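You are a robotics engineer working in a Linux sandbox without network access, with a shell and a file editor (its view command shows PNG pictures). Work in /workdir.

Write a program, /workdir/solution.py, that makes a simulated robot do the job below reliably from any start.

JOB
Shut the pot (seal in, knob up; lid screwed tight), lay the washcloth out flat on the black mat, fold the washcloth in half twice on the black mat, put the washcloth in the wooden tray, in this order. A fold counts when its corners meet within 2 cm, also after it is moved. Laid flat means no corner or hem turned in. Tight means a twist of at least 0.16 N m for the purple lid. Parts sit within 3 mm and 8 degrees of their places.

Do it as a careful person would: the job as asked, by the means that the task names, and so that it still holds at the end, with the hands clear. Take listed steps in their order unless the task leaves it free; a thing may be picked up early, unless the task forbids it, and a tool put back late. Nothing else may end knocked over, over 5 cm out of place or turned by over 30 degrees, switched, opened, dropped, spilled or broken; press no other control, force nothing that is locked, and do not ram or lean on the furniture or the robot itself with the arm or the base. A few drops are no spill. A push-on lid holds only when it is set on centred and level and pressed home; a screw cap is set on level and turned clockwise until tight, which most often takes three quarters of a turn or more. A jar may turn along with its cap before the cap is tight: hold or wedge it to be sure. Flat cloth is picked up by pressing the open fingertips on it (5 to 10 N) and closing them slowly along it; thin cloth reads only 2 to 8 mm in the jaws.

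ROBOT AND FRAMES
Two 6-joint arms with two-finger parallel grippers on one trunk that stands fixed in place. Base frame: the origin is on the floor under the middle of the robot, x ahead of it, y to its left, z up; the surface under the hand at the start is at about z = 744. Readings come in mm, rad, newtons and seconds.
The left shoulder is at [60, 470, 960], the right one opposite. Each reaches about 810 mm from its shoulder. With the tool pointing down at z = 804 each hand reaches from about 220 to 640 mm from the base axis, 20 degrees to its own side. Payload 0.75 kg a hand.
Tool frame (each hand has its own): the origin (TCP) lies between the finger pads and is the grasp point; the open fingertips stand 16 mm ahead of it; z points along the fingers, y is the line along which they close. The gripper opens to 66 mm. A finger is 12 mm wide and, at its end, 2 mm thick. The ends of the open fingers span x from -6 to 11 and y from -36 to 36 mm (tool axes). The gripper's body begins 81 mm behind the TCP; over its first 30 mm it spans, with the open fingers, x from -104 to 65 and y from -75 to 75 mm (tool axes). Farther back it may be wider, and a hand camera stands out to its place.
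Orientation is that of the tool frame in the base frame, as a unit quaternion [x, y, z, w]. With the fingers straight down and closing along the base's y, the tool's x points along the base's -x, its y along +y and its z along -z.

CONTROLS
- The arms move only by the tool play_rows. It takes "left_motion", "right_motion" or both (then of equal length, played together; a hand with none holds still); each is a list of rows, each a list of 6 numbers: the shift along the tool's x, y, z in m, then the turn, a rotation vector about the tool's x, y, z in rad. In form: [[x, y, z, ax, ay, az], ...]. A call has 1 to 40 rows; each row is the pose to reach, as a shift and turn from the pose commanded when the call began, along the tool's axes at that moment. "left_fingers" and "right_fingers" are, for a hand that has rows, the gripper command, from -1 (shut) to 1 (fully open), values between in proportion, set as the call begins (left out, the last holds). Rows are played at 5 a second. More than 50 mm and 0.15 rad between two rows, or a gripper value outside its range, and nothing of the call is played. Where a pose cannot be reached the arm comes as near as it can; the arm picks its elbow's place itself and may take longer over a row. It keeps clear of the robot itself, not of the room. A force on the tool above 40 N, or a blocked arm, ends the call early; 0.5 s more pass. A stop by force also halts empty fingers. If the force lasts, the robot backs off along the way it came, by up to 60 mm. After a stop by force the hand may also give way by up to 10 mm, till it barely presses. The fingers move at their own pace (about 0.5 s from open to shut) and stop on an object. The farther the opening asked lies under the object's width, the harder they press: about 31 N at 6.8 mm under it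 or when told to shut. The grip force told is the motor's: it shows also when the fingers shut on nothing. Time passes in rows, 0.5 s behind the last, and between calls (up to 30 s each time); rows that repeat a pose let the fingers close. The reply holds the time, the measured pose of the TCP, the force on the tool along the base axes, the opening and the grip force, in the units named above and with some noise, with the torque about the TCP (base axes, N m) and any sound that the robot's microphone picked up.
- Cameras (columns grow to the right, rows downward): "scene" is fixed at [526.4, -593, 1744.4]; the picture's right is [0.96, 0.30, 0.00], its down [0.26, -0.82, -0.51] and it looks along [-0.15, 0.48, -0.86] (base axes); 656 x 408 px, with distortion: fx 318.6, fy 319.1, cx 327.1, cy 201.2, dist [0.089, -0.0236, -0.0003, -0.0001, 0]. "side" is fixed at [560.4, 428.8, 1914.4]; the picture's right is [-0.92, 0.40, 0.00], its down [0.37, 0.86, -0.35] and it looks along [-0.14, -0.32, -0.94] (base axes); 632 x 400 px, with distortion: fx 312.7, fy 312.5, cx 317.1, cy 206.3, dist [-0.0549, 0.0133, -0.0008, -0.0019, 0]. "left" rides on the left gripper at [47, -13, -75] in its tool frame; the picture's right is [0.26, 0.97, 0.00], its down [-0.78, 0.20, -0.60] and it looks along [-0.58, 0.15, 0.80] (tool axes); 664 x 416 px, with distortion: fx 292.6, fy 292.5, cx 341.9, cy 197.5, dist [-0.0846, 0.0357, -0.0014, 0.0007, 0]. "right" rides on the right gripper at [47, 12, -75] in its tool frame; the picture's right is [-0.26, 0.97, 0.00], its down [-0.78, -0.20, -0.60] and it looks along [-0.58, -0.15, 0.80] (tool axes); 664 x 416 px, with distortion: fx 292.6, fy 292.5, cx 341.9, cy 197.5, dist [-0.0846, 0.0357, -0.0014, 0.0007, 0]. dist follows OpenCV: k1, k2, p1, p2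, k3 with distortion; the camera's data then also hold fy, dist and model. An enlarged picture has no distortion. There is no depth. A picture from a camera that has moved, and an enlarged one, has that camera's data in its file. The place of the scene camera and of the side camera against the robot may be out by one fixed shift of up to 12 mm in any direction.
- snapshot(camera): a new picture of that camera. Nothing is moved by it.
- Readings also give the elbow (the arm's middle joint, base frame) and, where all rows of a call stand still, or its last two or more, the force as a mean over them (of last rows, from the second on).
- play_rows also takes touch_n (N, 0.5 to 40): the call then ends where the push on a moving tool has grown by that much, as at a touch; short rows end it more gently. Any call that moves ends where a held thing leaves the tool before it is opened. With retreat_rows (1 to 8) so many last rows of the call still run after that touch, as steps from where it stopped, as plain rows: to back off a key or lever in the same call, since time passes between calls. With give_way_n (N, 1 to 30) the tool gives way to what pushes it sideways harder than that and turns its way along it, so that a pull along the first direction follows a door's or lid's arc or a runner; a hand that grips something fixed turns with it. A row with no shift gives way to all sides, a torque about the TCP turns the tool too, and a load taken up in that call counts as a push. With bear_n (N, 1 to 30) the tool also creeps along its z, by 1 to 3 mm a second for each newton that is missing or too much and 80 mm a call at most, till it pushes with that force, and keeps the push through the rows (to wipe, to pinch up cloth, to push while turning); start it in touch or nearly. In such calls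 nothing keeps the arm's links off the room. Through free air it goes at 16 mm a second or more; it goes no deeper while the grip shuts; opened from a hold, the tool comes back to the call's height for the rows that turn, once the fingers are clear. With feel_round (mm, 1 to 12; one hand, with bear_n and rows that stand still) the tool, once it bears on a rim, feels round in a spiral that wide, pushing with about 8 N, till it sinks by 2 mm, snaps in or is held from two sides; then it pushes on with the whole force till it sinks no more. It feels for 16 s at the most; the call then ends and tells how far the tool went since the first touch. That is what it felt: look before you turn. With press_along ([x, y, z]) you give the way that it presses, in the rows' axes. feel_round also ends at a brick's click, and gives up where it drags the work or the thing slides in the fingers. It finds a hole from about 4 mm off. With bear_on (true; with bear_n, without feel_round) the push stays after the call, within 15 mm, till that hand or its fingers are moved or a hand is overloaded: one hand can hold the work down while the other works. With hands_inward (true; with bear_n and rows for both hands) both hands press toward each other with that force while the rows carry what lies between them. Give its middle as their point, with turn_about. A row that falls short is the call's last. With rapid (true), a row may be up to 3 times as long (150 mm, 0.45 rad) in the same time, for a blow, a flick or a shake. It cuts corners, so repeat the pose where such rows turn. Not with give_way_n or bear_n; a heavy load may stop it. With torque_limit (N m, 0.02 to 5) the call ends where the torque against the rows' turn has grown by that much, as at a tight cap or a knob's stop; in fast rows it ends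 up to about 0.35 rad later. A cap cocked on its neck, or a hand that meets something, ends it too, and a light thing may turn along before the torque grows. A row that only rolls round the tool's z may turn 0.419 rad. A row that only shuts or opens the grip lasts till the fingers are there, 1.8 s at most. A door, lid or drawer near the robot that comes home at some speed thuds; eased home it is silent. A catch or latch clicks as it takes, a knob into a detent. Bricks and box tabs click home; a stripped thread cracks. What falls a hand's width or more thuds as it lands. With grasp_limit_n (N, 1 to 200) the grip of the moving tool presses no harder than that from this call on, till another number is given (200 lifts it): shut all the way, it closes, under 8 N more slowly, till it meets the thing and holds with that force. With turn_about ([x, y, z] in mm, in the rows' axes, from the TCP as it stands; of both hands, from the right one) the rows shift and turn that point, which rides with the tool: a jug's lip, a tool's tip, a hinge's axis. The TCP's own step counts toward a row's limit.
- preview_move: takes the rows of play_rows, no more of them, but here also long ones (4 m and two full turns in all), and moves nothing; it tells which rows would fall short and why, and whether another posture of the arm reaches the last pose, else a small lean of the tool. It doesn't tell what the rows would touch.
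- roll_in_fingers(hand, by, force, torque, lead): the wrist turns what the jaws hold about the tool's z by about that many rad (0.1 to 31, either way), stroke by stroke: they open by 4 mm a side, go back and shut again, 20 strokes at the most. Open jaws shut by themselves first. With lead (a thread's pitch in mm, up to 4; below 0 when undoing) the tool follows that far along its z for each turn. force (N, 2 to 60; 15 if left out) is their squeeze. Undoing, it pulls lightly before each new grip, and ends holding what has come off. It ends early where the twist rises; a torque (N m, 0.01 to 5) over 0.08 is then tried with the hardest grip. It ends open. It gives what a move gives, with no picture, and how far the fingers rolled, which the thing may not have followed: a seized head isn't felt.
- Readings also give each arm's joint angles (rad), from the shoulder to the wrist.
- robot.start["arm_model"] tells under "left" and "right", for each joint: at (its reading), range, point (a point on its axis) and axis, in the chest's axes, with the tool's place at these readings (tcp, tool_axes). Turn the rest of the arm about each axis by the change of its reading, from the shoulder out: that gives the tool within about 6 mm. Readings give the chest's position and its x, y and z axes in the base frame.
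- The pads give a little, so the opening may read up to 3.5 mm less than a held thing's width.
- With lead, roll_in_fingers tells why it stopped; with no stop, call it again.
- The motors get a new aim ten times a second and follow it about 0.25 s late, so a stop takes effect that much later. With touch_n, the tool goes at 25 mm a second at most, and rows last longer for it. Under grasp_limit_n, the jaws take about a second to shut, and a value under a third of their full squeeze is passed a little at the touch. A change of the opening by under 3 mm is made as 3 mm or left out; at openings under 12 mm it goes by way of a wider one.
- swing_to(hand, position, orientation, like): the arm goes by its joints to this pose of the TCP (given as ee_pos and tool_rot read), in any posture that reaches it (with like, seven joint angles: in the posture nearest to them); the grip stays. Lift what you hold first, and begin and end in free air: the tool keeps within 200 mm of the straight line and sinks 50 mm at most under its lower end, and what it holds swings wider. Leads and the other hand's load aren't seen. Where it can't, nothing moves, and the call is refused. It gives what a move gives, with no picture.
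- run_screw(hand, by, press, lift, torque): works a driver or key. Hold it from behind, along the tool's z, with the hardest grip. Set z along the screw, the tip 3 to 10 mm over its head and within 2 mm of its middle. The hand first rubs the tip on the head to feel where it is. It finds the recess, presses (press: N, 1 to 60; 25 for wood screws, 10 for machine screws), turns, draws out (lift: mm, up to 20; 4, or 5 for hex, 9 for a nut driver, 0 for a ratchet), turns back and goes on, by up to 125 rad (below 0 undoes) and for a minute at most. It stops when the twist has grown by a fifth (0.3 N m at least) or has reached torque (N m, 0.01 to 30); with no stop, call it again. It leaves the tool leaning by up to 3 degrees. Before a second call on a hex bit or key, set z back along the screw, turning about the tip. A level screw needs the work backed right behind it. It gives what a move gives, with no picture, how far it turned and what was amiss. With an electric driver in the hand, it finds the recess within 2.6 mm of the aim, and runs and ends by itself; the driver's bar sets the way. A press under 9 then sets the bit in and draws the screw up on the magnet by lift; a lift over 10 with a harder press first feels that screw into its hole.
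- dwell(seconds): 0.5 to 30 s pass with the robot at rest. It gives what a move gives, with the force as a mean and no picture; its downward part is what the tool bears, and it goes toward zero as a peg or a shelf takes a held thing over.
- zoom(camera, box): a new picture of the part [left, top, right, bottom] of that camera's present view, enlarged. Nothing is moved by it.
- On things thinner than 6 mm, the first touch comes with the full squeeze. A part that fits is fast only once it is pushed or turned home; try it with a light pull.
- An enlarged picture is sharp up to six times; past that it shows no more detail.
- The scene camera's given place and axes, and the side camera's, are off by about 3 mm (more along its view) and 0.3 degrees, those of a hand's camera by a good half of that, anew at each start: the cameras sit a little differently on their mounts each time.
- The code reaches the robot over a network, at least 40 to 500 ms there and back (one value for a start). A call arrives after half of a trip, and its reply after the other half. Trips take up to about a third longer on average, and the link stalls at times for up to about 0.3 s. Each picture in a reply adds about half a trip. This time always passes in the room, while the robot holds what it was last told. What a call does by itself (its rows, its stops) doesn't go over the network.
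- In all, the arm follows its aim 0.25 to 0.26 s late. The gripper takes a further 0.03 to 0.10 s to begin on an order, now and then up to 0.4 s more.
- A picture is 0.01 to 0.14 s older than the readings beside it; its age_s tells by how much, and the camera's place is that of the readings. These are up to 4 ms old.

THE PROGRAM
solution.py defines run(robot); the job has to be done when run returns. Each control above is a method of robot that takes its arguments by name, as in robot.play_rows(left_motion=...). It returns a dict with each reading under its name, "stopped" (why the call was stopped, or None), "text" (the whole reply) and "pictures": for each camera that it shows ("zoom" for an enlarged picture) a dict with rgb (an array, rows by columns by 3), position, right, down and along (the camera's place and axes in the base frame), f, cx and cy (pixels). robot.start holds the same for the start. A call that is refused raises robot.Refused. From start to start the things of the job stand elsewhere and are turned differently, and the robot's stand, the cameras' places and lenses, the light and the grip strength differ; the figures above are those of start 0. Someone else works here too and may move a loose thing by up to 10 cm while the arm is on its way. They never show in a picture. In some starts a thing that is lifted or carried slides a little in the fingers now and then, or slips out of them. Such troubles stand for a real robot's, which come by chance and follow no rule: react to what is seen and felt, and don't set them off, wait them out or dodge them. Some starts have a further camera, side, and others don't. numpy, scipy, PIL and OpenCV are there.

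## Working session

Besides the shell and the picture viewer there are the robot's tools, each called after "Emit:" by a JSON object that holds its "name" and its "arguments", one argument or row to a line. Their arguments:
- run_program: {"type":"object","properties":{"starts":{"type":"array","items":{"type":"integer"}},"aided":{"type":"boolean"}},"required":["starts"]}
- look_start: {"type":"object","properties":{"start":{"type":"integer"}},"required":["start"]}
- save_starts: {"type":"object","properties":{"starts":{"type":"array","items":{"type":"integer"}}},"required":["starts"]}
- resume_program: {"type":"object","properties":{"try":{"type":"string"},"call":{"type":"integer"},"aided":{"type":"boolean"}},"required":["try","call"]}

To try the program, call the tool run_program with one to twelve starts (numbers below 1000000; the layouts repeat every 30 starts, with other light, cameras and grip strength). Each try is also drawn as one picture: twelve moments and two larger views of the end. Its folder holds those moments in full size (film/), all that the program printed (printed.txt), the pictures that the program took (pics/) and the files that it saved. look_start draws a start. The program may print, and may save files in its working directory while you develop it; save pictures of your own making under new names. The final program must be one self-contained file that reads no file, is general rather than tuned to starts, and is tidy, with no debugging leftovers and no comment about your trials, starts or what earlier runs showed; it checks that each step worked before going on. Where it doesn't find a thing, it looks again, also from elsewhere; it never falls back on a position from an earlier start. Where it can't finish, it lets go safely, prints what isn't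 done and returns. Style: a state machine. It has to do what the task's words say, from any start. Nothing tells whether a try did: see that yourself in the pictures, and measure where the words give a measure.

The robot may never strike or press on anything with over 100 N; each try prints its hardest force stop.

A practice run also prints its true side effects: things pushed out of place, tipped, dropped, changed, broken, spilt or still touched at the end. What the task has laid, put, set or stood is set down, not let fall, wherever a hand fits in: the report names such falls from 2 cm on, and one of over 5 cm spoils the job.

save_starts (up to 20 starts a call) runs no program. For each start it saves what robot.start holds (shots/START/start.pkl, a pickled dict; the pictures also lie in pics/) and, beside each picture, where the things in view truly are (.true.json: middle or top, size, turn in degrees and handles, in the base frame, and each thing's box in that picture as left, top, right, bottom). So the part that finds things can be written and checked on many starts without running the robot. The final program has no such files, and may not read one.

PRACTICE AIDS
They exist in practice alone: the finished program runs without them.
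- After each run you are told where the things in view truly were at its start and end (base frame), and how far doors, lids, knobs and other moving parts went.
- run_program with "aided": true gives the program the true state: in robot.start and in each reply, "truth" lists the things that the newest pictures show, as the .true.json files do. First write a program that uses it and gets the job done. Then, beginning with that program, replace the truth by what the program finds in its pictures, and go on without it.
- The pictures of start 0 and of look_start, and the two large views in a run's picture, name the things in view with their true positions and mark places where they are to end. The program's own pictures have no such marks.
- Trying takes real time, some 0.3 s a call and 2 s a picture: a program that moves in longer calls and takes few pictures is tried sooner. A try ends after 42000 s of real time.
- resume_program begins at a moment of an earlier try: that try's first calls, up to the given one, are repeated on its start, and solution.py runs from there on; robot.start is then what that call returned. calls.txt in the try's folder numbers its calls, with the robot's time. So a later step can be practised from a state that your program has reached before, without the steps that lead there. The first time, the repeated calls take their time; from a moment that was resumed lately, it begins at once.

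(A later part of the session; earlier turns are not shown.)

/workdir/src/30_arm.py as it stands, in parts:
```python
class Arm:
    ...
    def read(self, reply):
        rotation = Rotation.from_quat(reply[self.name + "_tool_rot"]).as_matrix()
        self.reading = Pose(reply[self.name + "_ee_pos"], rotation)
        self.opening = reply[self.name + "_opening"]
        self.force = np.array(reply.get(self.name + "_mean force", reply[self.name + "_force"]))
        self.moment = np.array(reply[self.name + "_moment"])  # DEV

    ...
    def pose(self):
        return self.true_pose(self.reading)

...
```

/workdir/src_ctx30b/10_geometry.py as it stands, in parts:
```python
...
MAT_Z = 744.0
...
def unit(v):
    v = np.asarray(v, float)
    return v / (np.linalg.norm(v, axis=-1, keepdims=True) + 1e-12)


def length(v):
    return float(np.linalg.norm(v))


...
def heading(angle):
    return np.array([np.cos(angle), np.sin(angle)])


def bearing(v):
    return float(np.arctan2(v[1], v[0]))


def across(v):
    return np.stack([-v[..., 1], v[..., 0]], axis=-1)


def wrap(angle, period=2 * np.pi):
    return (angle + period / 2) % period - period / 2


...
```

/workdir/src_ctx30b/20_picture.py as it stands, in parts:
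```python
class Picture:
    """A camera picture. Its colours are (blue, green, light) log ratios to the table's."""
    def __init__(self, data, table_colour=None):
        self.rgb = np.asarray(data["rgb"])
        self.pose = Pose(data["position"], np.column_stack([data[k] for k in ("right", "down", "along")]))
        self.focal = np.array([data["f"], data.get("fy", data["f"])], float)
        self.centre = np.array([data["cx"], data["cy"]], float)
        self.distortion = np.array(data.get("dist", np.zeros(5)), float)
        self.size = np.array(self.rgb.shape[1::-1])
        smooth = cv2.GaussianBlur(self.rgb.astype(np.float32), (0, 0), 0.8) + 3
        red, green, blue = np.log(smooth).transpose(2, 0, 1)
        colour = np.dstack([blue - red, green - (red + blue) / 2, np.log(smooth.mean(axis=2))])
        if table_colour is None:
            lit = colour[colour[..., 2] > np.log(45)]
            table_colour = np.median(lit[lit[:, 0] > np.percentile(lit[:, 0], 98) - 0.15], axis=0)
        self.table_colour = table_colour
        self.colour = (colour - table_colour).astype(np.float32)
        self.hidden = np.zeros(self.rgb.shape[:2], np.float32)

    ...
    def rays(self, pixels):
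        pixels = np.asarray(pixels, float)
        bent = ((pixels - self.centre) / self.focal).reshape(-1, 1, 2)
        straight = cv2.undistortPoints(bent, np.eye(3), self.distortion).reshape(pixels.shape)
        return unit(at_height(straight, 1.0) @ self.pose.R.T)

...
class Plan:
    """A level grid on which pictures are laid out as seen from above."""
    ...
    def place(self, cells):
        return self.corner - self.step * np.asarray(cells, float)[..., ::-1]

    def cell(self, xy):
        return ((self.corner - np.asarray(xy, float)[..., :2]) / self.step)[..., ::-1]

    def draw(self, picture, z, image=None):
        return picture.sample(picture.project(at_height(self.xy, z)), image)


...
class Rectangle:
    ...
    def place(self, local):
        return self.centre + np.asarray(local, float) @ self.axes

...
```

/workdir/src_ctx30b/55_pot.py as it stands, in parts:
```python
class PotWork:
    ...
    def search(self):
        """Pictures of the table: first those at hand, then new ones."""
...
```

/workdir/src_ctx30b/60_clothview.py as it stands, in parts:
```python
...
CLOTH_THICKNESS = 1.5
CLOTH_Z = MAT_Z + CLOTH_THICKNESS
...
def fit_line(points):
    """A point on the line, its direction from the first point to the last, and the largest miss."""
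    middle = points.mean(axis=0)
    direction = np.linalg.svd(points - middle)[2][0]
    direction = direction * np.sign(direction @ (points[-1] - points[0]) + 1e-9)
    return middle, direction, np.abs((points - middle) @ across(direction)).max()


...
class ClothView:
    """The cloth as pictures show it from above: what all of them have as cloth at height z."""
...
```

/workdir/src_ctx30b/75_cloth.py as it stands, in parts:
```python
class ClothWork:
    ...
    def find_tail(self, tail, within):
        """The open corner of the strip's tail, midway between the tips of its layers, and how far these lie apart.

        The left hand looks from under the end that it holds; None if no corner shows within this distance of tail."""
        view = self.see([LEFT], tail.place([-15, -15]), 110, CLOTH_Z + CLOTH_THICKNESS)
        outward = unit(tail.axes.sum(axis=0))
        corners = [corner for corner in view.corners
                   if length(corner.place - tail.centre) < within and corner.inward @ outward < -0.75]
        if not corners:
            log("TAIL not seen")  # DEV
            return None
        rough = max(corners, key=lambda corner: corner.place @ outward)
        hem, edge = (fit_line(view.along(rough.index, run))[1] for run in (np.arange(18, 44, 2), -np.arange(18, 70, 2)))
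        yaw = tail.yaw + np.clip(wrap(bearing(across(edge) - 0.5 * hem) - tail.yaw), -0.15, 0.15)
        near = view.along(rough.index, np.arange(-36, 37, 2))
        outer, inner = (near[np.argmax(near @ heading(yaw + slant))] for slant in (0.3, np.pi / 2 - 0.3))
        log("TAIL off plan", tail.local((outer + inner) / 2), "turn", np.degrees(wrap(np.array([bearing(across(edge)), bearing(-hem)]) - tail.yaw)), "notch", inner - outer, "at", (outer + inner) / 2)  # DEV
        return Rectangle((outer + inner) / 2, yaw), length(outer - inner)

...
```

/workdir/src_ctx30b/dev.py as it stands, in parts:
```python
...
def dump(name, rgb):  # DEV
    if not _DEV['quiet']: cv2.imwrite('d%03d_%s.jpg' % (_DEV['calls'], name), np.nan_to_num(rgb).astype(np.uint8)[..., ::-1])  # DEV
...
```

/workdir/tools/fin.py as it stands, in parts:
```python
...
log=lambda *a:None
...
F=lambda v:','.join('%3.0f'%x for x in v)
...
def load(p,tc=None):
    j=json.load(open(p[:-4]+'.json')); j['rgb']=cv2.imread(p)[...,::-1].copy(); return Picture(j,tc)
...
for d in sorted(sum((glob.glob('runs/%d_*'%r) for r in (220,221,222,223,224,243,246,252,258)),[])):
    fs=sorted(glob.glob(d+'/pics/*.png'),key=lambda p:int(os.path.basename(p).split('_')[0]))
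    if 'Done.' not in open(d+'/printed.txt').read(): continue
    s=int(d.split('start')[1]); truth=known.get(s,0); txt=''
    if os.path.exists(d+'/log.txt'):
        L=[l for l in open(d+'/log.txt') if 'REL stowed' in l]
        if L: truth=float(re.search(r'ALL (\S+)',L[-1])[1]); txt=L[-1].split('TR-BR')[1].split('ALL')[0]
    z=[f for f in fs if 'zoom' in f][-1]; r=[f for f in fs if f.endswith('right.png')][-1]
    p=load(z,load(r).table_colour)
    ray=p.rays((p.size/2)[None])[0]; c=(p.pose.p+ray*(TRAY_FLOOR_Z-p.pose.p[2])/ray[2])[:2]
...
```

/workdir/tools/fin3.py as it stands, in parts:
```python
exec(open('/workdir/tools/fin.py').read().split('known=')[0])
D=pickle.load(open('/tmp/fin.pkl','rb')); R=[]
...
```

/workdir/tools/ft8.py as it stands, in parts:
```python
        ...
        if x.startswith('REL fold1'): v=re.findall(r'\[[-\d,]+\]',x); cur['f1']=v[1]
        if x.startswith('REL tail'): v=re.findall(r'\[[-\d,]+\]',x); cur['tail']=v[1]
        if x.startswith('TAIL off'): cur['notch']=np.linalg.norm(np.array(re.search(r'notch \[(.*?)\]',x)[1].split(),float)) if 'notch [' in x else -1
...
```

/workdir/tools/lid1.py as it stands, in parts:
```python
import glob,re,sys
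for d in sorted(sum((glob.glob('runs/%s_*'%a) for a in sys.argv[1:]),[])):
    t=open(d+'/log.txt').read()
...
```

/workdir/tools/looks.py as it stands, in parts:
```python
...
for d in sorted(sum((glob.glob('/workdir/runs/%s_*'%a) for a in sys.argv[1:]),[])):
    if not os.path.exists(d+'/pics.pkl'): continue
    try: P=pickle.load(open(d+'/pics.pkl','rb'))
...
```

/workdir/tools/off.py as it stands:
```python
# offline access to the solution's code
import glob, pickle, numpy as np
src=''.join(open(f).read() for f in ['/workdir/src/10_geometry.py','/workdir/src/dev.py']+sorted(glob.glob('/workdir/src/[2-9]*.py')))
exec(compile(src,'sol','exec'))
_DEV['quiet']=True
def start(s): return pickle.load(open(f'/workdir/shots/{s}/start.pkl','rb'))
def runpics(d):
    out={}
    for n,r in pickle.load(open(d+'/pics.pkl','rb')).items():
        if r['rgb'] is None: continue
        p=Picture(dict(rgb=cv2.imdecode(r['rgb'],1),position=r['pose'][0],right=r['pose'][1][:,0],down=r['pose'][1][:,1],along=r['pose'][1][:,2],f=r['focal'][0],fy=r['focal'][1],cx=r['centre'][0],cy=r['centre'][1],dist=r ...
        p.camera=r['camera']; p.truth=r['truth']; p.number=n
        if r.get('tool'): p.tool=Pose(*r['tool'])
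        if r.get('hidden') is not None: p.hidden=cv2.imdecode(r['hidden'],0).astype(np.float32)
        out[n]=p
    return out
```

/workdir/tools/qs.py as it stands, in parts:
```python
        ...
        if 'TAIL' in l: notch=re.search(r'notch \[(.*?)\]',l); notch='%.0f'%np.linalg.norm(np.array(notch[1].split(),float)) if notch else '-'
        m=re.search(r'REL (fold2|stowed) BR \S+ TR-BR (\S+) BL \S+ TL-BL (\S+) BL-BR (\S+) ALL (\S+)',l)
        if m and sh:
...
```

View /workdir/viz/e3.png

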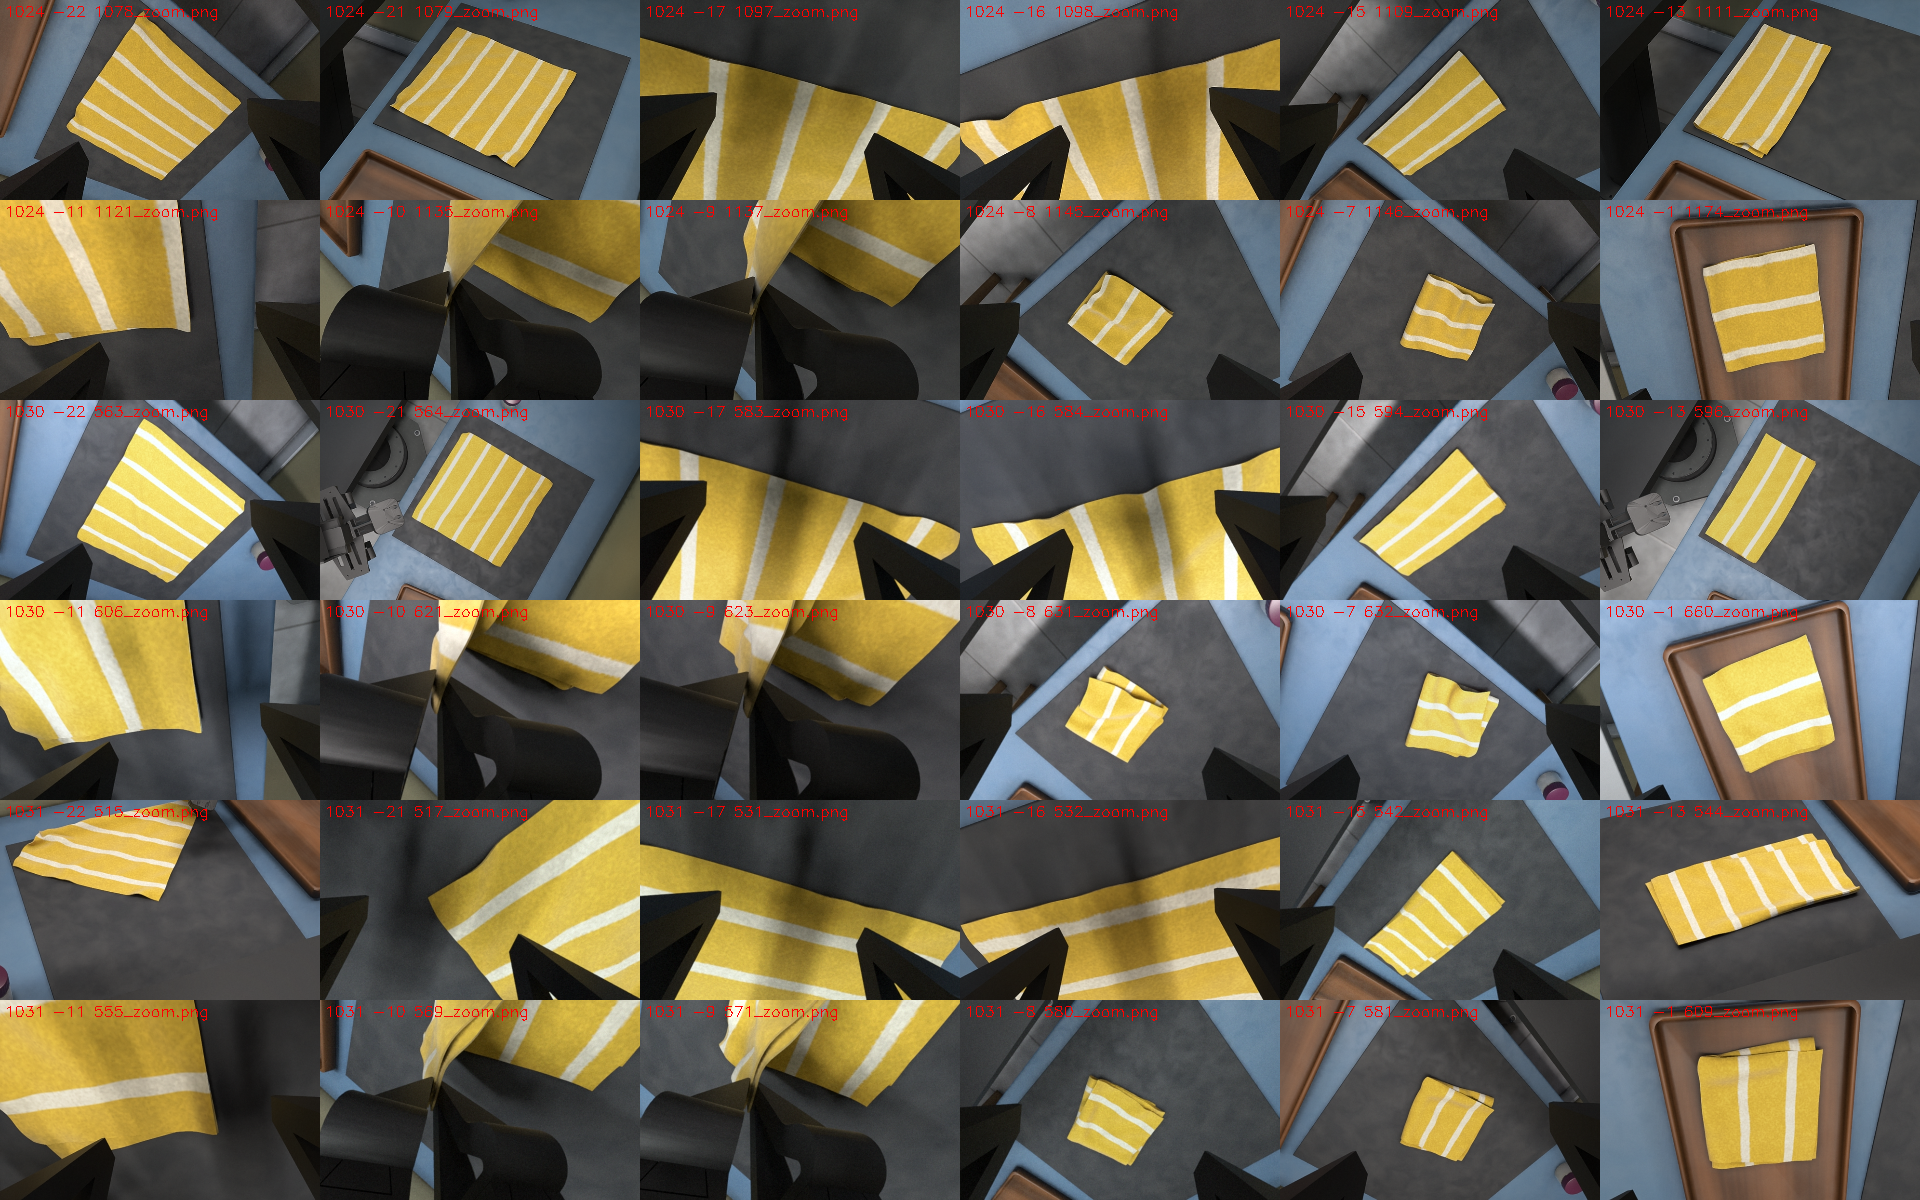

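```bash
cd /workdir && grep -h -m3 "TAIL off" runs/246_start234/log.txt; cat > tools/tl1.py <<'E'
# collects the tail views -> /tmp/tl.pkl
exec(open('/workdir/tools/fin.py').read().split('known=')[0])
num=lambda s:np.array([float(x) for x in re.findall(r'-?\d+\.?\d*',s)])
out=[]
def keep(k,p,c,truth,end,old):
    v=ClothView(Plan(c,110,1.0),[p],CLOTH_Z+CLOTH_THICKNESS)
    if not v.found: return
    cs=[x for x in v.corners if x.inward@heading(0.25+np.pi/4)<-0.75]
    if not cs: return
    r=max(cs,key=lambda x:x.place@heading(0.25+np.pi/4))
    im=Plan(r.place-15,40,0.4).draw(p,CLOTH_Z+CLOTH_THICKNESS,p.rgb.astype(np.float32))
    out.append(dict(k=k,outline=v.outline,clear=v.clear,index=r.index,truth=truth,end=end,old=old,im=np.nan_to_num(im).astype(np.uint8),at=r.place-15))
for d in sorted(sum((glob.glob('runs/%s_*'%r) for r in sys.argv[2:]),[])):
    fs=sorted((f for f in glob.glob(d+'/pics/*.png') if '/000_' not in f),key=lambda f:int(os.path.basename(f).split('_')[0]))
    name=d[5:].replace('start','')
    if not os.path.exists(d+'/log.txt'):
        if 'Done.' not in open(d+'/printed.txt').read(): continue
        z=[f for f in fs if 'zoom' in f][-8 if name[:3]=='252' else -9]
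        z=[f for f in fs if 'zoom' in f]; z=z[-8] if name[:3]=='252' else z[-9]
        p=load(z,load([f for f in fs if f.endswith('left.png')][0]).table_colour)
        ray=p.rays((p.size*[.75,.4])[None])[0]; c=(p.pose.p+ray*(MAT_Z-p.pose.p[2])/ray[2])[:2]
        keep(name,p,c,None,{1013:27,1022:22,1023:30,1017:20.2,1024:32,1030:26,1031:26}.get(int(name[4:]),10),None); continue
    P=pickle.load(open(d+'/pics.pkl','rb'))
    if len(fs)!=len(P): print('skip',d); continue
    Fs=dict(zip(sorted(P),fs))
    for block in open(d+'/log.txt').read().split('STATE fold_twice')[1:]:
        L=block.split('\n'); T=[l for l in L if 'TAIL off' in l]; R=[l for l in L if 'REL tail' in l]
        if not T or not R: continue
        n=int(T[-1].split()[0][1:]); r=P[n]
        p=Picture(dict(rgb=cv2.imread(Fs[n])[...,::-1].copy(),position=r['pose'][0],right=r['pose'][1][:,0],down=r['pose'][1][:,1],along=r['pose'][1][:,2],f=r['focal'][0],fy=r['focal'][1],cx=r['centre'][0],cy=r['centre'][1],dist=r['distortion']),r['table_colour'])
        S=[l for l in L if 'REL stowed' in l and 'ALL' in l]
        keep(name+'@%d'%n,p,num(T[-1].split(' at ')[1])[:2]-15,num(re.search(r'TR-BR (\S+)',R[0])[1]),(num(re.search(r'TR-BR (\S+)',S[0])[1]),float(re.search(r'ALL (\S+)',S[0])[1])) if S else None,num(T[-1].split('notch')[1])[:2])
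pickle.dump(out,open('/tmp/tl%s.pkl'%sys.argv[1],'wb')); print(len(out))
E
(python3 tools/tl1.py a 220 221 224 252 258 & python3 tools/tl1.py b 234 243 246 257 259; wait)
```

```text
[302 596s] TAIL off plan [-12.6   9.5] turn [ -0.7 -11.7] notch [-20.4  11.4] at [438.8  90.3]
[306 599s] TAIL off plan [0.5 0.1] turn [ 13.5 -10.8] notch [-18.9  10.7] at [439.3  90.5]
[473 943s] TAIL off plan [-9.9  8. ] turn [0.9 6.1] notch [-7.7  8.5] at [441.8  89.5]
66
74
```

```bash
cd /workdir && cat > tools/tl2.py <<'E'
exec(open('/workdir/tools/fin.py').read().split('known=')[0])
D=pickle.load(open('/tmp/tla.pkl','rb'))+pickle.load(open('/tmp/tlb.pkl','rb'))
rows=[]
for q in D:
    O=q['outline']; al=lambda d:O[(q['index']+np.round(np.asarray(d)/2).astype(int))%len(O)]
    hem,edge=(fit_line(al(run))[1] for run in (np.arange(18,44,2),-np.arange(18,70,2)))
    yaw=0.25+np.clip(wrap(bearing(across(edge)-0.5*hem)-0.25),-.15,.15)
    near=al(np.arange(-36,37,2)); o,i=(near[np.argmax(near@heading(yaw+s))] for s in (0.3,np.pi/2-0.3))
    old=length(o-i)
    # deepest dent
    pts=al(np.arange(-50,51,2)); best=(0,0,0,0)
    h=np.sort(cv2.convexHull(pts.astype(np.float32),returnPoints=False).ravel())
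    for a,b in zip(h,h[1:]):
        if b-a>1:
            dep=((pts[a:b]-pts[a])@across(unit(pts[b]-pts[a]))).max()
            if dep>best[0] and a>0 and b<50: best=(dep,length(pts[b]-pts[a]),2*a-50,2*b-50)
    t=q['truth']; tv=length(t) if t is not None else q['end']
    rows.append((tv,q,old,best))
rows.sort(key=lambda r:-r[0]); ims=[]
for tv,q,old,best in rows:
    if old<=14.7:
        print(q['k'].ljust(13),'true %2.0f'%tv,F(q['truth']) if q['truth'] is not None else '    (end)  ','old %2.0f'%old,'dent %.1f len %2.0f (%d..%d)'%best, (F(q['end'][0]),q['end'][1]) if isinstance(q['end'],tuple) else '')
        if tv>14.5 or best[0]>1.2 and best[1]>15:
            im=q['im'][...,::-1].copy(); cv2.putText(im,'%s %.0f'%(q['k'],tv),(2,12),0,.4,(0,0,255),1); cv2.putText(im,'%.1f %.0f'%best[:2],(2,26),0,.4,(0,255,0),1)
            for p in Plan(q['at'],40,0.4).cell(q['outline']): cv2.circle(im,p.round().astype(int).tolist(),0,(255,0,0),1)
            ims.append(im)
print('rejected, true:',[round(r[0]) for r in rows if r[2]>14.7])
while len(ims)%9: ims.append(ims[0]*0)
cv2.imwrite('viz/e4.png',np.vstack([np.hstack(ims[i:i+9]) for i in range(0,len(ims),9)]))
E
python3 tools/tl2.py
```

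```text
257_228@220   true 33  -5, 31, 10 old  2 dent 0.5 len 18 (-32..-14) 
259_1024      true 32     (end)   old  4 dent 1.8 len 35 (-38..-2) 
258_1023      true 30     (end)   old  2 dent 2.4 len 25 (2..28) 
258_1013      true 27     (end)   old  2 dent 1.5 len 31 (-34..-2) 
243_231@265   true 26 -20,-17, -2 old  2 dent 2.0 len 23 (4..28) ('-22,-16, -3', 34.5)
259_1031      true 26     (end)   old  2 dent 1.5 len 23 (2..26) 
243_222@705   true 25   7, 24,  5 old  4 dent 2.0 len 29 (-38..-8) 
234_172@457   true 25 -11, 19,-12 old  2 dent 2.4 len 23 (-26..-2) 
221_143@1225  true 23  11, 19,  5 old  2 dent 0.5 len 34 (-38..-4) (' 12,  8,  5', 18.0)
258_1022      true 22     (end)   old  6 dent 0.4 len 18 (6..24) 
234_172@721   true 22 -16,-15,  1 old  2 dent 6.5 len 37 (2..42) 
221_143@1024  true 21   3, 20,  6 old  2 dent 1.6 len 25 (2..28) (' 11, 29,  3', 33.5)
234_168@396   true 20  -7, 19, -3 old  4 dent 1.5 len 37 (4..42) (' -4, 17, -3', 34.2)
258_1017      true 20     (end)   old  2 dent 3.2 len 19 (-22..-2) 
221_143@530   true 20 -17,  9,  4 old  4 dent 4.0 len 26 (-32..-4) 
221_151@985   true 19  -6, -9, 16 old  2 dent 0.3 len  6 (24..30) ('-11,  7,  8', 18.8)
257_1000@148  true 17  -9, 12,  9 old  2 dent 2.4 len 17 (-18..0) 
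221_152@598   true 17  -8, 15,  3 old  2 dent 2.7 len 29 (-36..-6) (' -2,  9, -1', 18.5)
221_145@349   true 16 -12,  5,  9 old 13 dent 0.9 len 12 (-12..0) (' -6,  6,  3', 11.0)
246_234@477   true 14  -8,  3, 11 old 12 dent 0.4 len 10 (-10..0) (' -5,  7,  1', 19.6)
221_147@260   true 13  -4, 11,  6 old  2 dent 0.9 len 44 (2..46) ('  0, 32,  2', 36.2)
246_238@233   true 13  -9,  5,  8 old 13 dent 1.0 len 12 (-12..0) (' -6,  8,  2', 12.2)
234_167@143   true 13  -9,  6,  7 old 13 dent 1.3 len 12 (-12..0) (' -3,  4,  1', 10.2)
246_243@226   true 13  -7,  8,  7 old  4 dent 0.6 len 20 (6..26) (' -5,  8,  3', 11.7)
220_133@225   true 13  -6, 11,  2 old  4 dent 1.2 len 12 (-14..-2) (' -2, 16,  0', 17.1)
220_129@157   true 13  -3, -2, 12 old  4 dent 0.2 len  4 (4..8) (' -1,  9,  3', 9.5)
221_146@293   true 13  -3,  2, 12 old  2 dent 1.3 len 24 (4..28) ('  0,  3,  5', 13.1)
243_229@246   true 12  -4, -2, 11 old  4 dent 0.2 len  8 (4..12) (' -4,  3,  2', 15.4)
224_163@242   true 12  -6,  8,  6 old  4 dent 0.9 len 10 (-14..-4) ('  0,  9,  2', 14.4)
243_227@271   true 12  -2, -3, 11 old  2 dent 0.6 len 24 (22..46) (' -1,  2,  6', 11.4)
220_128@216   true 11  -3, -1, 11 old  2 dent 1.2 len 30 (-32..-2) (' -2, 10,  3', 20.2)
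234_191@228   true 11  -9,  7,  0 old 13 dent 1.1 len 12 (-12..0) ('-10, 16,  0', 22.1)
221_148@442   true 11  -9,  5,  4 old 12 dent 1.2 len 12 (-12..0) ('-14, 12,  7', 26.0)
224_164@273   true 11  -6,  4,  8 old 13 dent 0.9 len  8 (-10..-2) (' -4,  7,  1', 10.4)
246_237@261   true 11  -8,  6,  4 old 13 dent 1.0 len 10 (-12..-2) (' -6, 10,  0', 15.8)
221_143@266   true 11  -5,  8,  5 old  4 dent 0.6 len 12 (-14..-2) ('  1,  5,  2', 10.9)
220_137@383   true 10  -9,  4, -2 old 12 dent 0.9 len  8 (2..10) (' -7, 14,  0', 15.7)
221_141@486   true 10  -1,  8,  6 old  2 dent 0.9 len 44 (4..48) ('  0,  5,  2', 19.3)
243_224@273   true 10  -2,  9,  4 old  2 dent 1.0 len 32 (-48..-16) (' -2,  7,  1', 16.2)
252_1000      true 10     (end)   old 12 dent 1.1 len 12 (-12..0) 
252_1002      true 10     (end)   old  2 dent 1.6 len 36 (8..44) 
252_1003      true 10     (end)   old  2 dent 0.3 len 12 (2..14) 
252_1004      true 10     (end)   old  8 dent 1.8 len 39 (-48..-8) 
252_1005      true 10     (end)   old  2 dent 0.2 len  8 (4..12) 
252_1006      true 10     (end)   old  5 dent 0.8 len 38 (10..48) 
252_1007      true 10     (end)   old  4 dent 1.0 len 32 (16..48) 
252_1008      true 10     (end)   old 14 dent 1.0 len 38 (-48..-10) 
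252_1009      true 10     (end)   old  2 dent 0.8 len 34 (-48..-14) 
252_1010      true 10     (end)   old  2 dent 1.0 len 22 (2..24) 
252_1011      true 10     (end)   old  2 dent 5.2 len 31 (-48..-14) 
258_1012      true 10     (end)   old  2 dent 2.8 len 21 (-24..-2) 
258_1014      true 10     (end)   old  2 dent 0.3 len  6 (2..8) 
258_1015      true 10     (end)   old  7 dent 0.2 len 26 (-40..-14) 
258_1016      true 10     (end)   old  2 dent 2.1 len 19 (-46..-26) 
258_1018      true 10     (end)   old  2 dent 0.8 len 10 (-12..-2) 
258_1019      true 10     (end)   old  2 dent 1.4 len 44 (2..46) 
258_1020      true 10     (end)   old  3 dent 2.8 len 17 (-46..-28) 
258_1021      true 10     (end)   old  8 dent 1.0 len 36 (8..44) 
259_1025      true 10     (end)   old 10 dent 0.3 len  6 (0..6) 
259_1026      true 10     (end)   old 13 dent 0.9 len 10 (-10..0) 
259_1027      true 10     (end)   old  2 dent 0.6 len 24 (2..26) 
259_1028      true 10     (end)   old  2 dent 3.0 len 23 (-36..-12) 
259_1029      true 10     (end)   old  4 dent 0.9 len 40 (4..44) 
259_1032      true 10     (end)   old  2 dent 1.4 len 30 (-48..-18) 
259_1033      true 10     (end)   old 12 dent 0.7 len 10 (-10..0) 
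234_173@406   true 10  -7, -1,  7 old  8 dent 0.9 len 36 (6..42) 
234_174@187   true 10  -7,  7,  0 old  9 dent 0.2 len  6 (-22..-16) ('  0, 10,  0', 12.7)
234_171@143   true 10  -6,  5,  6 old  4 dent 0.6 len 34 (4..38) (' -2,  3,  2', 15.0)
224_160@234   true  9  -4,  6,  6 old  2 dent 0.5 len  8 (22..30) (' -2,  4,  1', 12.1)
243_225@298   true  9  -3, -3,  8 old  6 dent 0.7 len 36 (-42..-6) (' -3,  1,  5', 11.2)
246_244@261   true  9  -4,  4,  7 old  2 dent 1.7 len 43 (4..48) (' -5,  5,  5', 19.4)
246_236@286   true  9  -4,  5,  6 old  2 dent 1.6 len 28 (4..32) (' -6,  8,  1', 12.4)
257_1006@202  true  9  -6,  4,  5 old  9 dent 0.8 len 28 (14..42) 
221_149@244   true  9  -5,  1,  7 old  6 dent 0.6 len 44 (4..48) (' -4,  9,  3', 11.7)
224_157@777   true  8  -5,  3,  6 old  4 dent 1.2 len 30 (12..42) (' -3,  3,  1', 20.1)
257_234@202   true  8  -4,  6,  4 old  6 dent 0.5 len 30 (-48..-18) 
221_142@422   true  8  -4,  7, -1 old  9 dent 0.5 len 12 (22..34) ('  0,  8,  1', 19.0)
221_144@283   true  8  -7,  4, -1 old 10 dent 0.3 len  6 (-6..0) (' -4,  9,  2', 12.1)
224_155@605   true  8  -7,  0,  4 old 10 dent 0.5 len 12 (20..32) (' -4, 12,  1', 12.7)
246_239@237   true  8  -4,  4,  5 old  4 dent 1.0 len 46 (2..48) (' -3,  4,  0', 9.5)
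243_230@235   true  7  -4,  2,  6 old  2 dent 0.6 len 30 (18..48) (' -3,  3,  1', 10.8)
246_240@230   true  7  -1,  2,  7 old  2 dent 0.5 len 20 (-24..-4) (' -3,  6,  4', 14.5)
257_231@149   true  7  -5,  5,  2 old  2 dent 0.2 len  6 (10..16) 
234_170@143   true  7   1,  5,  5 old  2 dent 0.4 len 26 (4..30) ('  1,  9,  2', 13.2)
220_126@161   true  7  -3, -5,  4 old  2 dent 2.1 len 33 (-38..-4) (' -4,  1,  2', 11.9)
220_134@226   true  7   0,  5,  5 old  2 dent 0.9 len 40 (8..48) ('  1,  6,  2', 9.3)
257_232@193   true  7  -4,  3,  5 old  4 dent 0.3 len  8 (-22..-14) 
220_124@194   true  7  -5,  4,  2 old  9 dent 0.4 len 20 (14..34) (' -3,  3,  1', 10.8)
224_158@333   true  7  -6,  3,  0 old 10 dent 0.4 len 10 (-44..-34) (' -3,  4,  1', 11.4)
234_175@193   true  7  -3,  3,  5 old  2 dent 1.7 len 40 (6..46) (' -1,  2,  1', 25.0)
234_191@585   true  7  -3,  3,  5 old  2 dent 1.0 len 34 (8..42) (' -1,  5,  1', 12.7)
221_140@255   true  6   3,  5,  1 old  4 dent 0.4 len 22 (14..36) ('  1, 13,  0', 17.3)
257_244@148   true  6  -5,  3,  0 old  8 dent 0.6 len 30 (2..32) 
224_153@251   true  5  -5,  2,  0 old  9 dent 0.6 len 22 (16..38) (' -7,  7,  1', 12.7)
220_135@144   true  5  -1,  4,  3 old  4 dent 0.5 len 30 (-38..-8) ('  1,  4,  1', 10.8)
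221_148@695   true  5  -3,  3,  2 old  6 dent 1.3 len 23 (-36..-12) (' -2,  9,  2', 13.6)
234_165@149   true  4  -1,  3,  3 old  2 dent 0.3 len  6 (2..8) (' -2,  2,  2', 11.0)
224_154@489   true  4  -4,  1,  0 old  8 dent 0.5 len 38 (-42..-4) (' -4,  5,  1', 14.0)
246_235@489   true  4   1,  0,  4 old  2 dent 2.0 len 43 (4..48) ('  0,  1,  4', 19.2)
234_166@169   true  4   3, -1,  2 old  2 dent 0.8 len 30 (16..46) ('  1,  0,  2', 9.2)
243_228@270   true  3  -2, -1,  2 old  4 dent 1.2 len 44 (4..48) (' -3,  2,  1', 16.3)
224_157@236   true  2   1,  1,  2 old  4 dent 0.3 len 10 (12..22) 
243_232@302   true  2  -2,  1,  1 old  4 dent 0.6 len 28 (6..34) (' -2,  6,  1', 26.2)
246_245@300   true  2  -1,  1,  2 old  2 dent 1.4 len 40 (2..42) ('  1,  2,  2', 14.1)
243_223@276   true  2   0,  1,  2 old  2 dent 0.9 len 44 (-48..-4) ('  0,  3,  1', 6.5)
246_241@267   true  2   0,  0,  2 old  2 dent 0.2 len  4 (2..6) (' -2,  2,  2', 7.8)
rejected, true: [28, 26, 23, 23, 22, 22, 21, 21, 20, 20, 20, 19, 19, 18, 17, 17, 17, 17, 17, 17, 16, 16, 16, 15, 15, 15, 14, 14, 13, 13, 13, 13, 12, 11]
```

View /workdir/viz/e4.png

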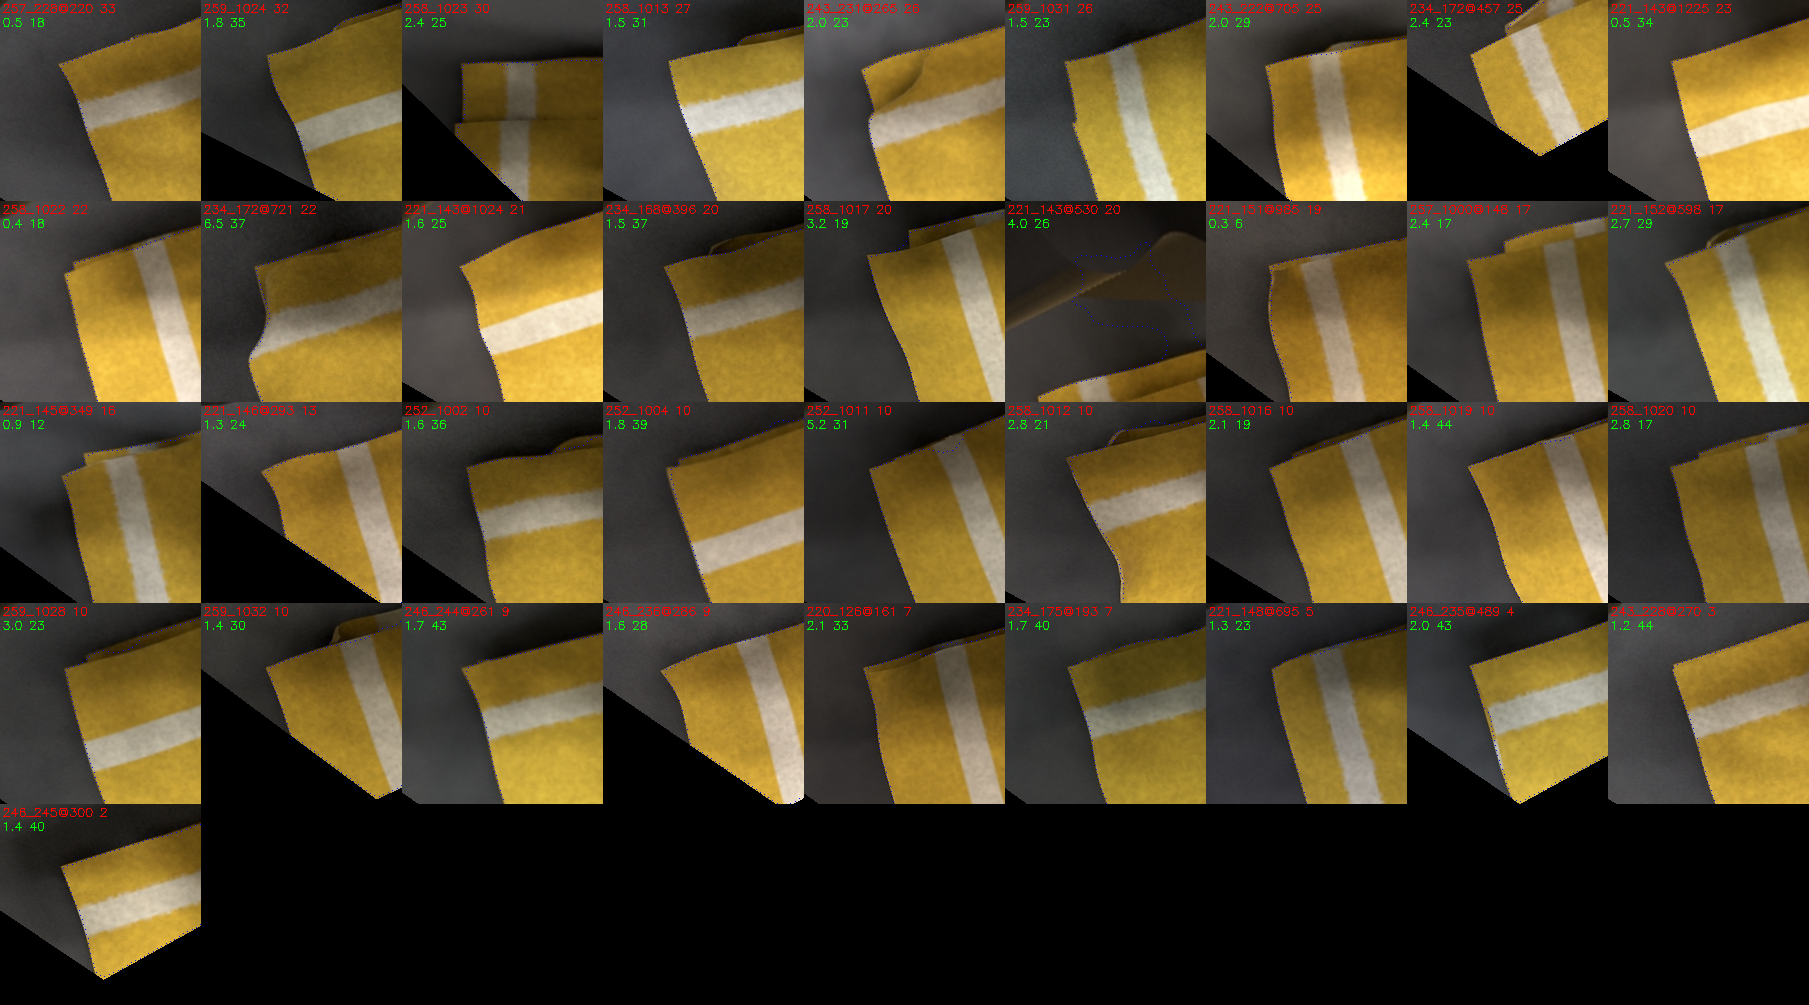

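```bash
cd /workdir && cat > tools/tl3.py <<'E'
exec(open('/workdir/tools/fin.py').read().split('known=')[0])
D=pickle.load(open('/tmp/tla.pkl','rb'))+pickle.load(open('/tmp/tlb.pkl','rb'))
R=[]
for q in D:
    O=q['outline']; al=lambda d,O=O,q=q:O[(q['index']+np.round(np.asarray(d)/2).astype(int))%len(O)]
    hem,edge=(fit_line(al(run))[1] for run in (np.arange(18,44,2),-np.arange(18,70,2)))
    yaw=0.25+np.clip(wrap(bearing(across(edge)-0.5*hem)-0.25),-.15,.15)
    near=al(np.arange(-36,37,2)); o,i=(near[np.argmax(near@heading(yaw+s))] for s in (0.3,np.pi/2-0.3))
    t=q['truth']; tv=length(t[:2]) if t is not None else q['end']
    if q['k']=='258_1022': tv=8
    if length(o-i)<=14.7: R.append((q['k'],tv,al))
    elif t is None: print('old rejects',q['k'],length(o-i))
def chord(al,start,reach,least=16):
    best=0
    for way in (1,-1):
        for d in range(least,reach+1,2):
            p=al(np.sort(way*np.arange(start,d+1,2))); best=max(best,((p-p[0])@across(unit(p[-1]-p[0]))).max())
    return best
def local(al,w,lo,hi):
    d=np.r_[-np.arange(lo,hi+1,2),np.arange(lo,hi+1,2)]; a,m,b=al(d-w),al(d),al(d+w)
    return ((m-a)*across(unit(b-a))).sum(1).max()
bad=np.array([r[1]>=17 for r in R]); print(bad.sum(),(~bad).sum())
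V={**{('chord',s,r):[chord(x[2],s,r) for x in R] for s in (0,2,4) for r in (28,30,32,34,36,38)},**{('local',w,lo,hi):[local(x[2],w,lo,hi) for x in R] for w in (4,6,8,10) for lo in (10,14) for hi in (22,26,30)}}
for k,v in V.items():
    v=np.array(v); g=np.sort(v[~bad])[::-1]
    print(k,' '.join('FP%d:%.2f TP%d |'%(n,g[n],(v[bad]>g[n]).sum()) for n in (2,4,6,9,13)))
pickle.dump(([r[:2] for r in R],V),open('/tmp/tlv.pkl','wb'))
E
python3 tools/tl3.py
```

```text
old rejects 259_1030 30.024498707725954
15 91
('chord', 0, 28) FP2:2.38 TP3 | FP4:1.07 TP8 | FP6:0.94 TP9 | FP9:0.82 TP9 | FP13:0.67 TP11 |
('chord', 0, 30) FP2:2.40 TP3 | FP4:1.28 TP9 | FP6:1.04 TP10 | FP9:0.91 TP11 | FP13:0.71 TP12 |
('chord', 0, 32) FP2:2.40 TP3 | FP4:1.42 TP9 | FP6:1.25 TP10 | FP9:0.98 TP11 | FP13:0.81 TP11 |
('chord', 0, 34) FP2:2.42 TP4 | FP4:1.42 TP9 | FP6:1.31 TP10 | FP9:1.04 TP11 | FP13:0.89 TP12 |
('chord', 0, 36) FP2:2.42 TP4 | FP4:1.63 TP6 | FP6:1.36 TP11 | FP9:1.08 TP12 | FP13:0.98 TP13 |
('chord', 0, 38) FP2:2.42 TP4 | FP4:1.80 TP6 | FP6:1.45 TP9 | FP9:1.31 TP11 | FP13:1.04 TP12 |
('chord', 2, 28) FP2:2.26 TP5 | FP4:1.28 TP8 | FP6:1.20 TP9 | FP9:0.98 TP12 | FP13:0.83 TP12 |
('chord', 2, 30) FP2:2.26 TP5 | FP4:1.40 TP9 | FP6:1.28 TP10 | FP9:1.00 TP13 | FP13:0.88 TP13 |
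('chord', 2, 32) FP2:2.26 TP5 | FP4:1.54 TP9 | FP6:1.43 TP10 | FP9:1.21 TP12 | FP13:0.95 TP13 |
('chord', 2, 34) FP2:2.46 TP4 | FP4:1.68 TP8 | FP6:1.52 TP9 | FP9:1.21 TP12 | FP13:1.06 TP13 |
('chord', 2, 36) FP2:2.46 TP4 | FP4:1.79 TP8 | FP6:1.68 TP8 | FP9:1.44 TP12 | FP13:1.16 TP14 |
('chord', 2, 38) FP2:2.46 TP4 | FP4:1.97 TP6 | FP6:1.70 TP9 | FP9:1.52 TP10 | FP13:1.27 TP13 |
('chord', 4, 28) FP2:1.75 TP6 | FP4:1.34 TP7 | FP6:1.13 TP9 | FP9:0.86 TP13 | FP13:0.78 TP13 |
('chord', 4, 30) FP2:1.75 TP6 | FP4:1.48 TP7 | FP6:1.26 TP9 | FP9:0.99 TP12 | FP13:0.83 TP14 |
('chord', 4, 32) FP2:1.79 TP7 | FP4:1.62 TP8 | FP6:1.53 TP8 | FP9:1.13 TP12 | FP13:0.93 TP13 |
('chord', 4, 34) FP2:2.42 TP4 | FP4:1.75 TP8 | FP6:1.60 TP8 | FP9:1.21 TP12 | FP13:1.04 TP14 |
('chord', 4, 36) FP2:2.42 TP4 | FP4:1.82 TP7 | FP6:1.75 TP8 | FP9:1.30 TP12 | FP13:1.17 TP14 |
('chord', 4, 38) FP2:2.42 TP4 | FP4:1.92 TP8 | FP6:1.75 TP9 | FP9:1.53 TP9 | FP13:1.26 TP13 |
('local', 4, 10, 22) FP2:0.85 TP4 | FP4:0.73 TP6 | FP6:0.59 TP6 | FP9:0.52 TP6 | FP13:0.49 TP8 |
('local', 4, 10, 26) FP2:0.85 TP4 | FP4:0.73 TP7 | FP6:0.62 TP7 | FP9:0.57 TP8 | FP13:0.50 TP10 |
('local', 4, 10, 30) FP2:0.94 TP3 | FP4:0.85 TP4 | FP6:0.82 TP5 | FP9:0.76 TP7 | FP13:0.67 TP7 |
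('local', 4, 14, 22) FP2:0.82 TP5 | FP4:0.67 TP6 | FP6:0.52 TP6 | FP9:0.49 TP8 | FP13:0.44 TP8 |
('local', 4, 14, 26) FP2:0.82 TP5 | FP4:0.69 TP7 | FP6:0.59 TP7 | FP9:0.51 TP9 | FP13:0.48 TP10 |
('local', 4, 14, 30) FP2:0.88 TP3 | FP4:0.84 TP4 | FP6:0.78 TP7 | FP9:0.75 TP7 | FP13:0.60 TP7 |
('local', 6, 10, 22) FP2:1.44 TP4 | FP4:1.22 TP5 | FP6:0.83 TP8 | FP9:0.73 TP8 | FP13:0.63 TP8 |
('local', 6, 10, 26) FP2:1.51 TP4 | FP4:1.42 TP5 | FP6:1.10 TP6 | FP9:0.76 TP9 | FP13:0.64 TP11 |
('local', 6, 10, 30) FP2:1.59 TP2 | FP4:1.51 TP4 | FP6:1.42 TP5 | FP9:1.10 TP6 | FP13:0.82 TP10 |
('local', 6, 14, 22) FP2:1.42 TP3 | FP4:1.10 TP5 | FP6:0.78 TP8 | FP9:0.63 TP8 | FP13:0.46 TP11 |
('local', 6, 14, 26) FP2:1.44 TP5 | FP4:1.24 TP6 | FP6:0.88 TP8 | FP9:0.71 TP11 | FP13:0.55 TP11 |
('local', 6, 14, 30) FP2:1.57 TP4 | FP4:1.44 TP5 | FP6:1.21 TP6 | FP9:1.09 TP6 | FP13:0.81 TP10 |
('local', 8, 10, 22) FP2:2.15 TP3 | FP4:1.42 TP6 | FP6:1.21 TP6 | FP9:0.89 TP9 | FP13:0.72 TP12 |
('local', 8, 10, 26) FP2:2.19 TP3 | FP4:1.52 TP7 | FP6:1.27 TP7 | FP9:0.95 TP11 | FP13:0.75 TP12 |
('local', 8, 10, 30) FP2:2.26 TP2 | FP4:2.15 TP3 | FP6:1.50 TP7 | FP9:1.27 TP8 | FP13:1.13 TP8 |
('local', 8, 14, 22) FP2:1.65 TP4 | FP4:1.27 TP6 | FP6:0.95 TP8 | FP9:0.73 TP11 | FP13:0.60 TP12 |
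('local', 8, 14, 26) FP2:2.15 TP3 | FP4:1.50 TP7 | FP6:1.21 TP7 | FP9:0.86 TP10 | FP13:0.70 TP11 |
('local', 8, 14, 30) FP2:2.19 TP3 | FP4:1.94 TP4 | FP6:1.29 TP8 | FP9:1.27 TP8 | FP13:1.08 TP9 |
('local', 10, 10, 22) FP2:2.23 TP3 | FP4:1.61 TP7 | FP6:1.27 TP8 | FP9:0.98 TP10 | FP13:0.74 TP14 |
('local', 10, 10, 26) FP2:2.64 TP3 | FP4:1.64 TP7 | FP6:1.51 TP7 | FP9:1.27 TP9 | FP13:0.91 TP11 |
('local', 10, 10, 30) FP2:2.96 TP2 | FP4:2.23 TP4 | FP6:1.62 TP7 | FP9:1.35 TP9 | FP13:1.29 TP9 |
('local', 10, 14, 22) FP2:2.16 TP3 | FP4:1.51 TP7 | FP6:1.11 TP8 | FP9:0.93 TP9 | FP13:0.73 TP14 |
('local', 10, 14, 26) FP2:2.64 TP3 | FP4:1.62 TP7 | FP6:1.34 TP8 | FP9:1.11 TP9 | FP13:0.79 TP14 |
('local', 10, 14, 30) FP2:2.96 TP2 | FP4:2.04 TP5 | FP6:1.59 TP7 | FP9:1.34 TP8 | FP13:1.27 TP8 |
```

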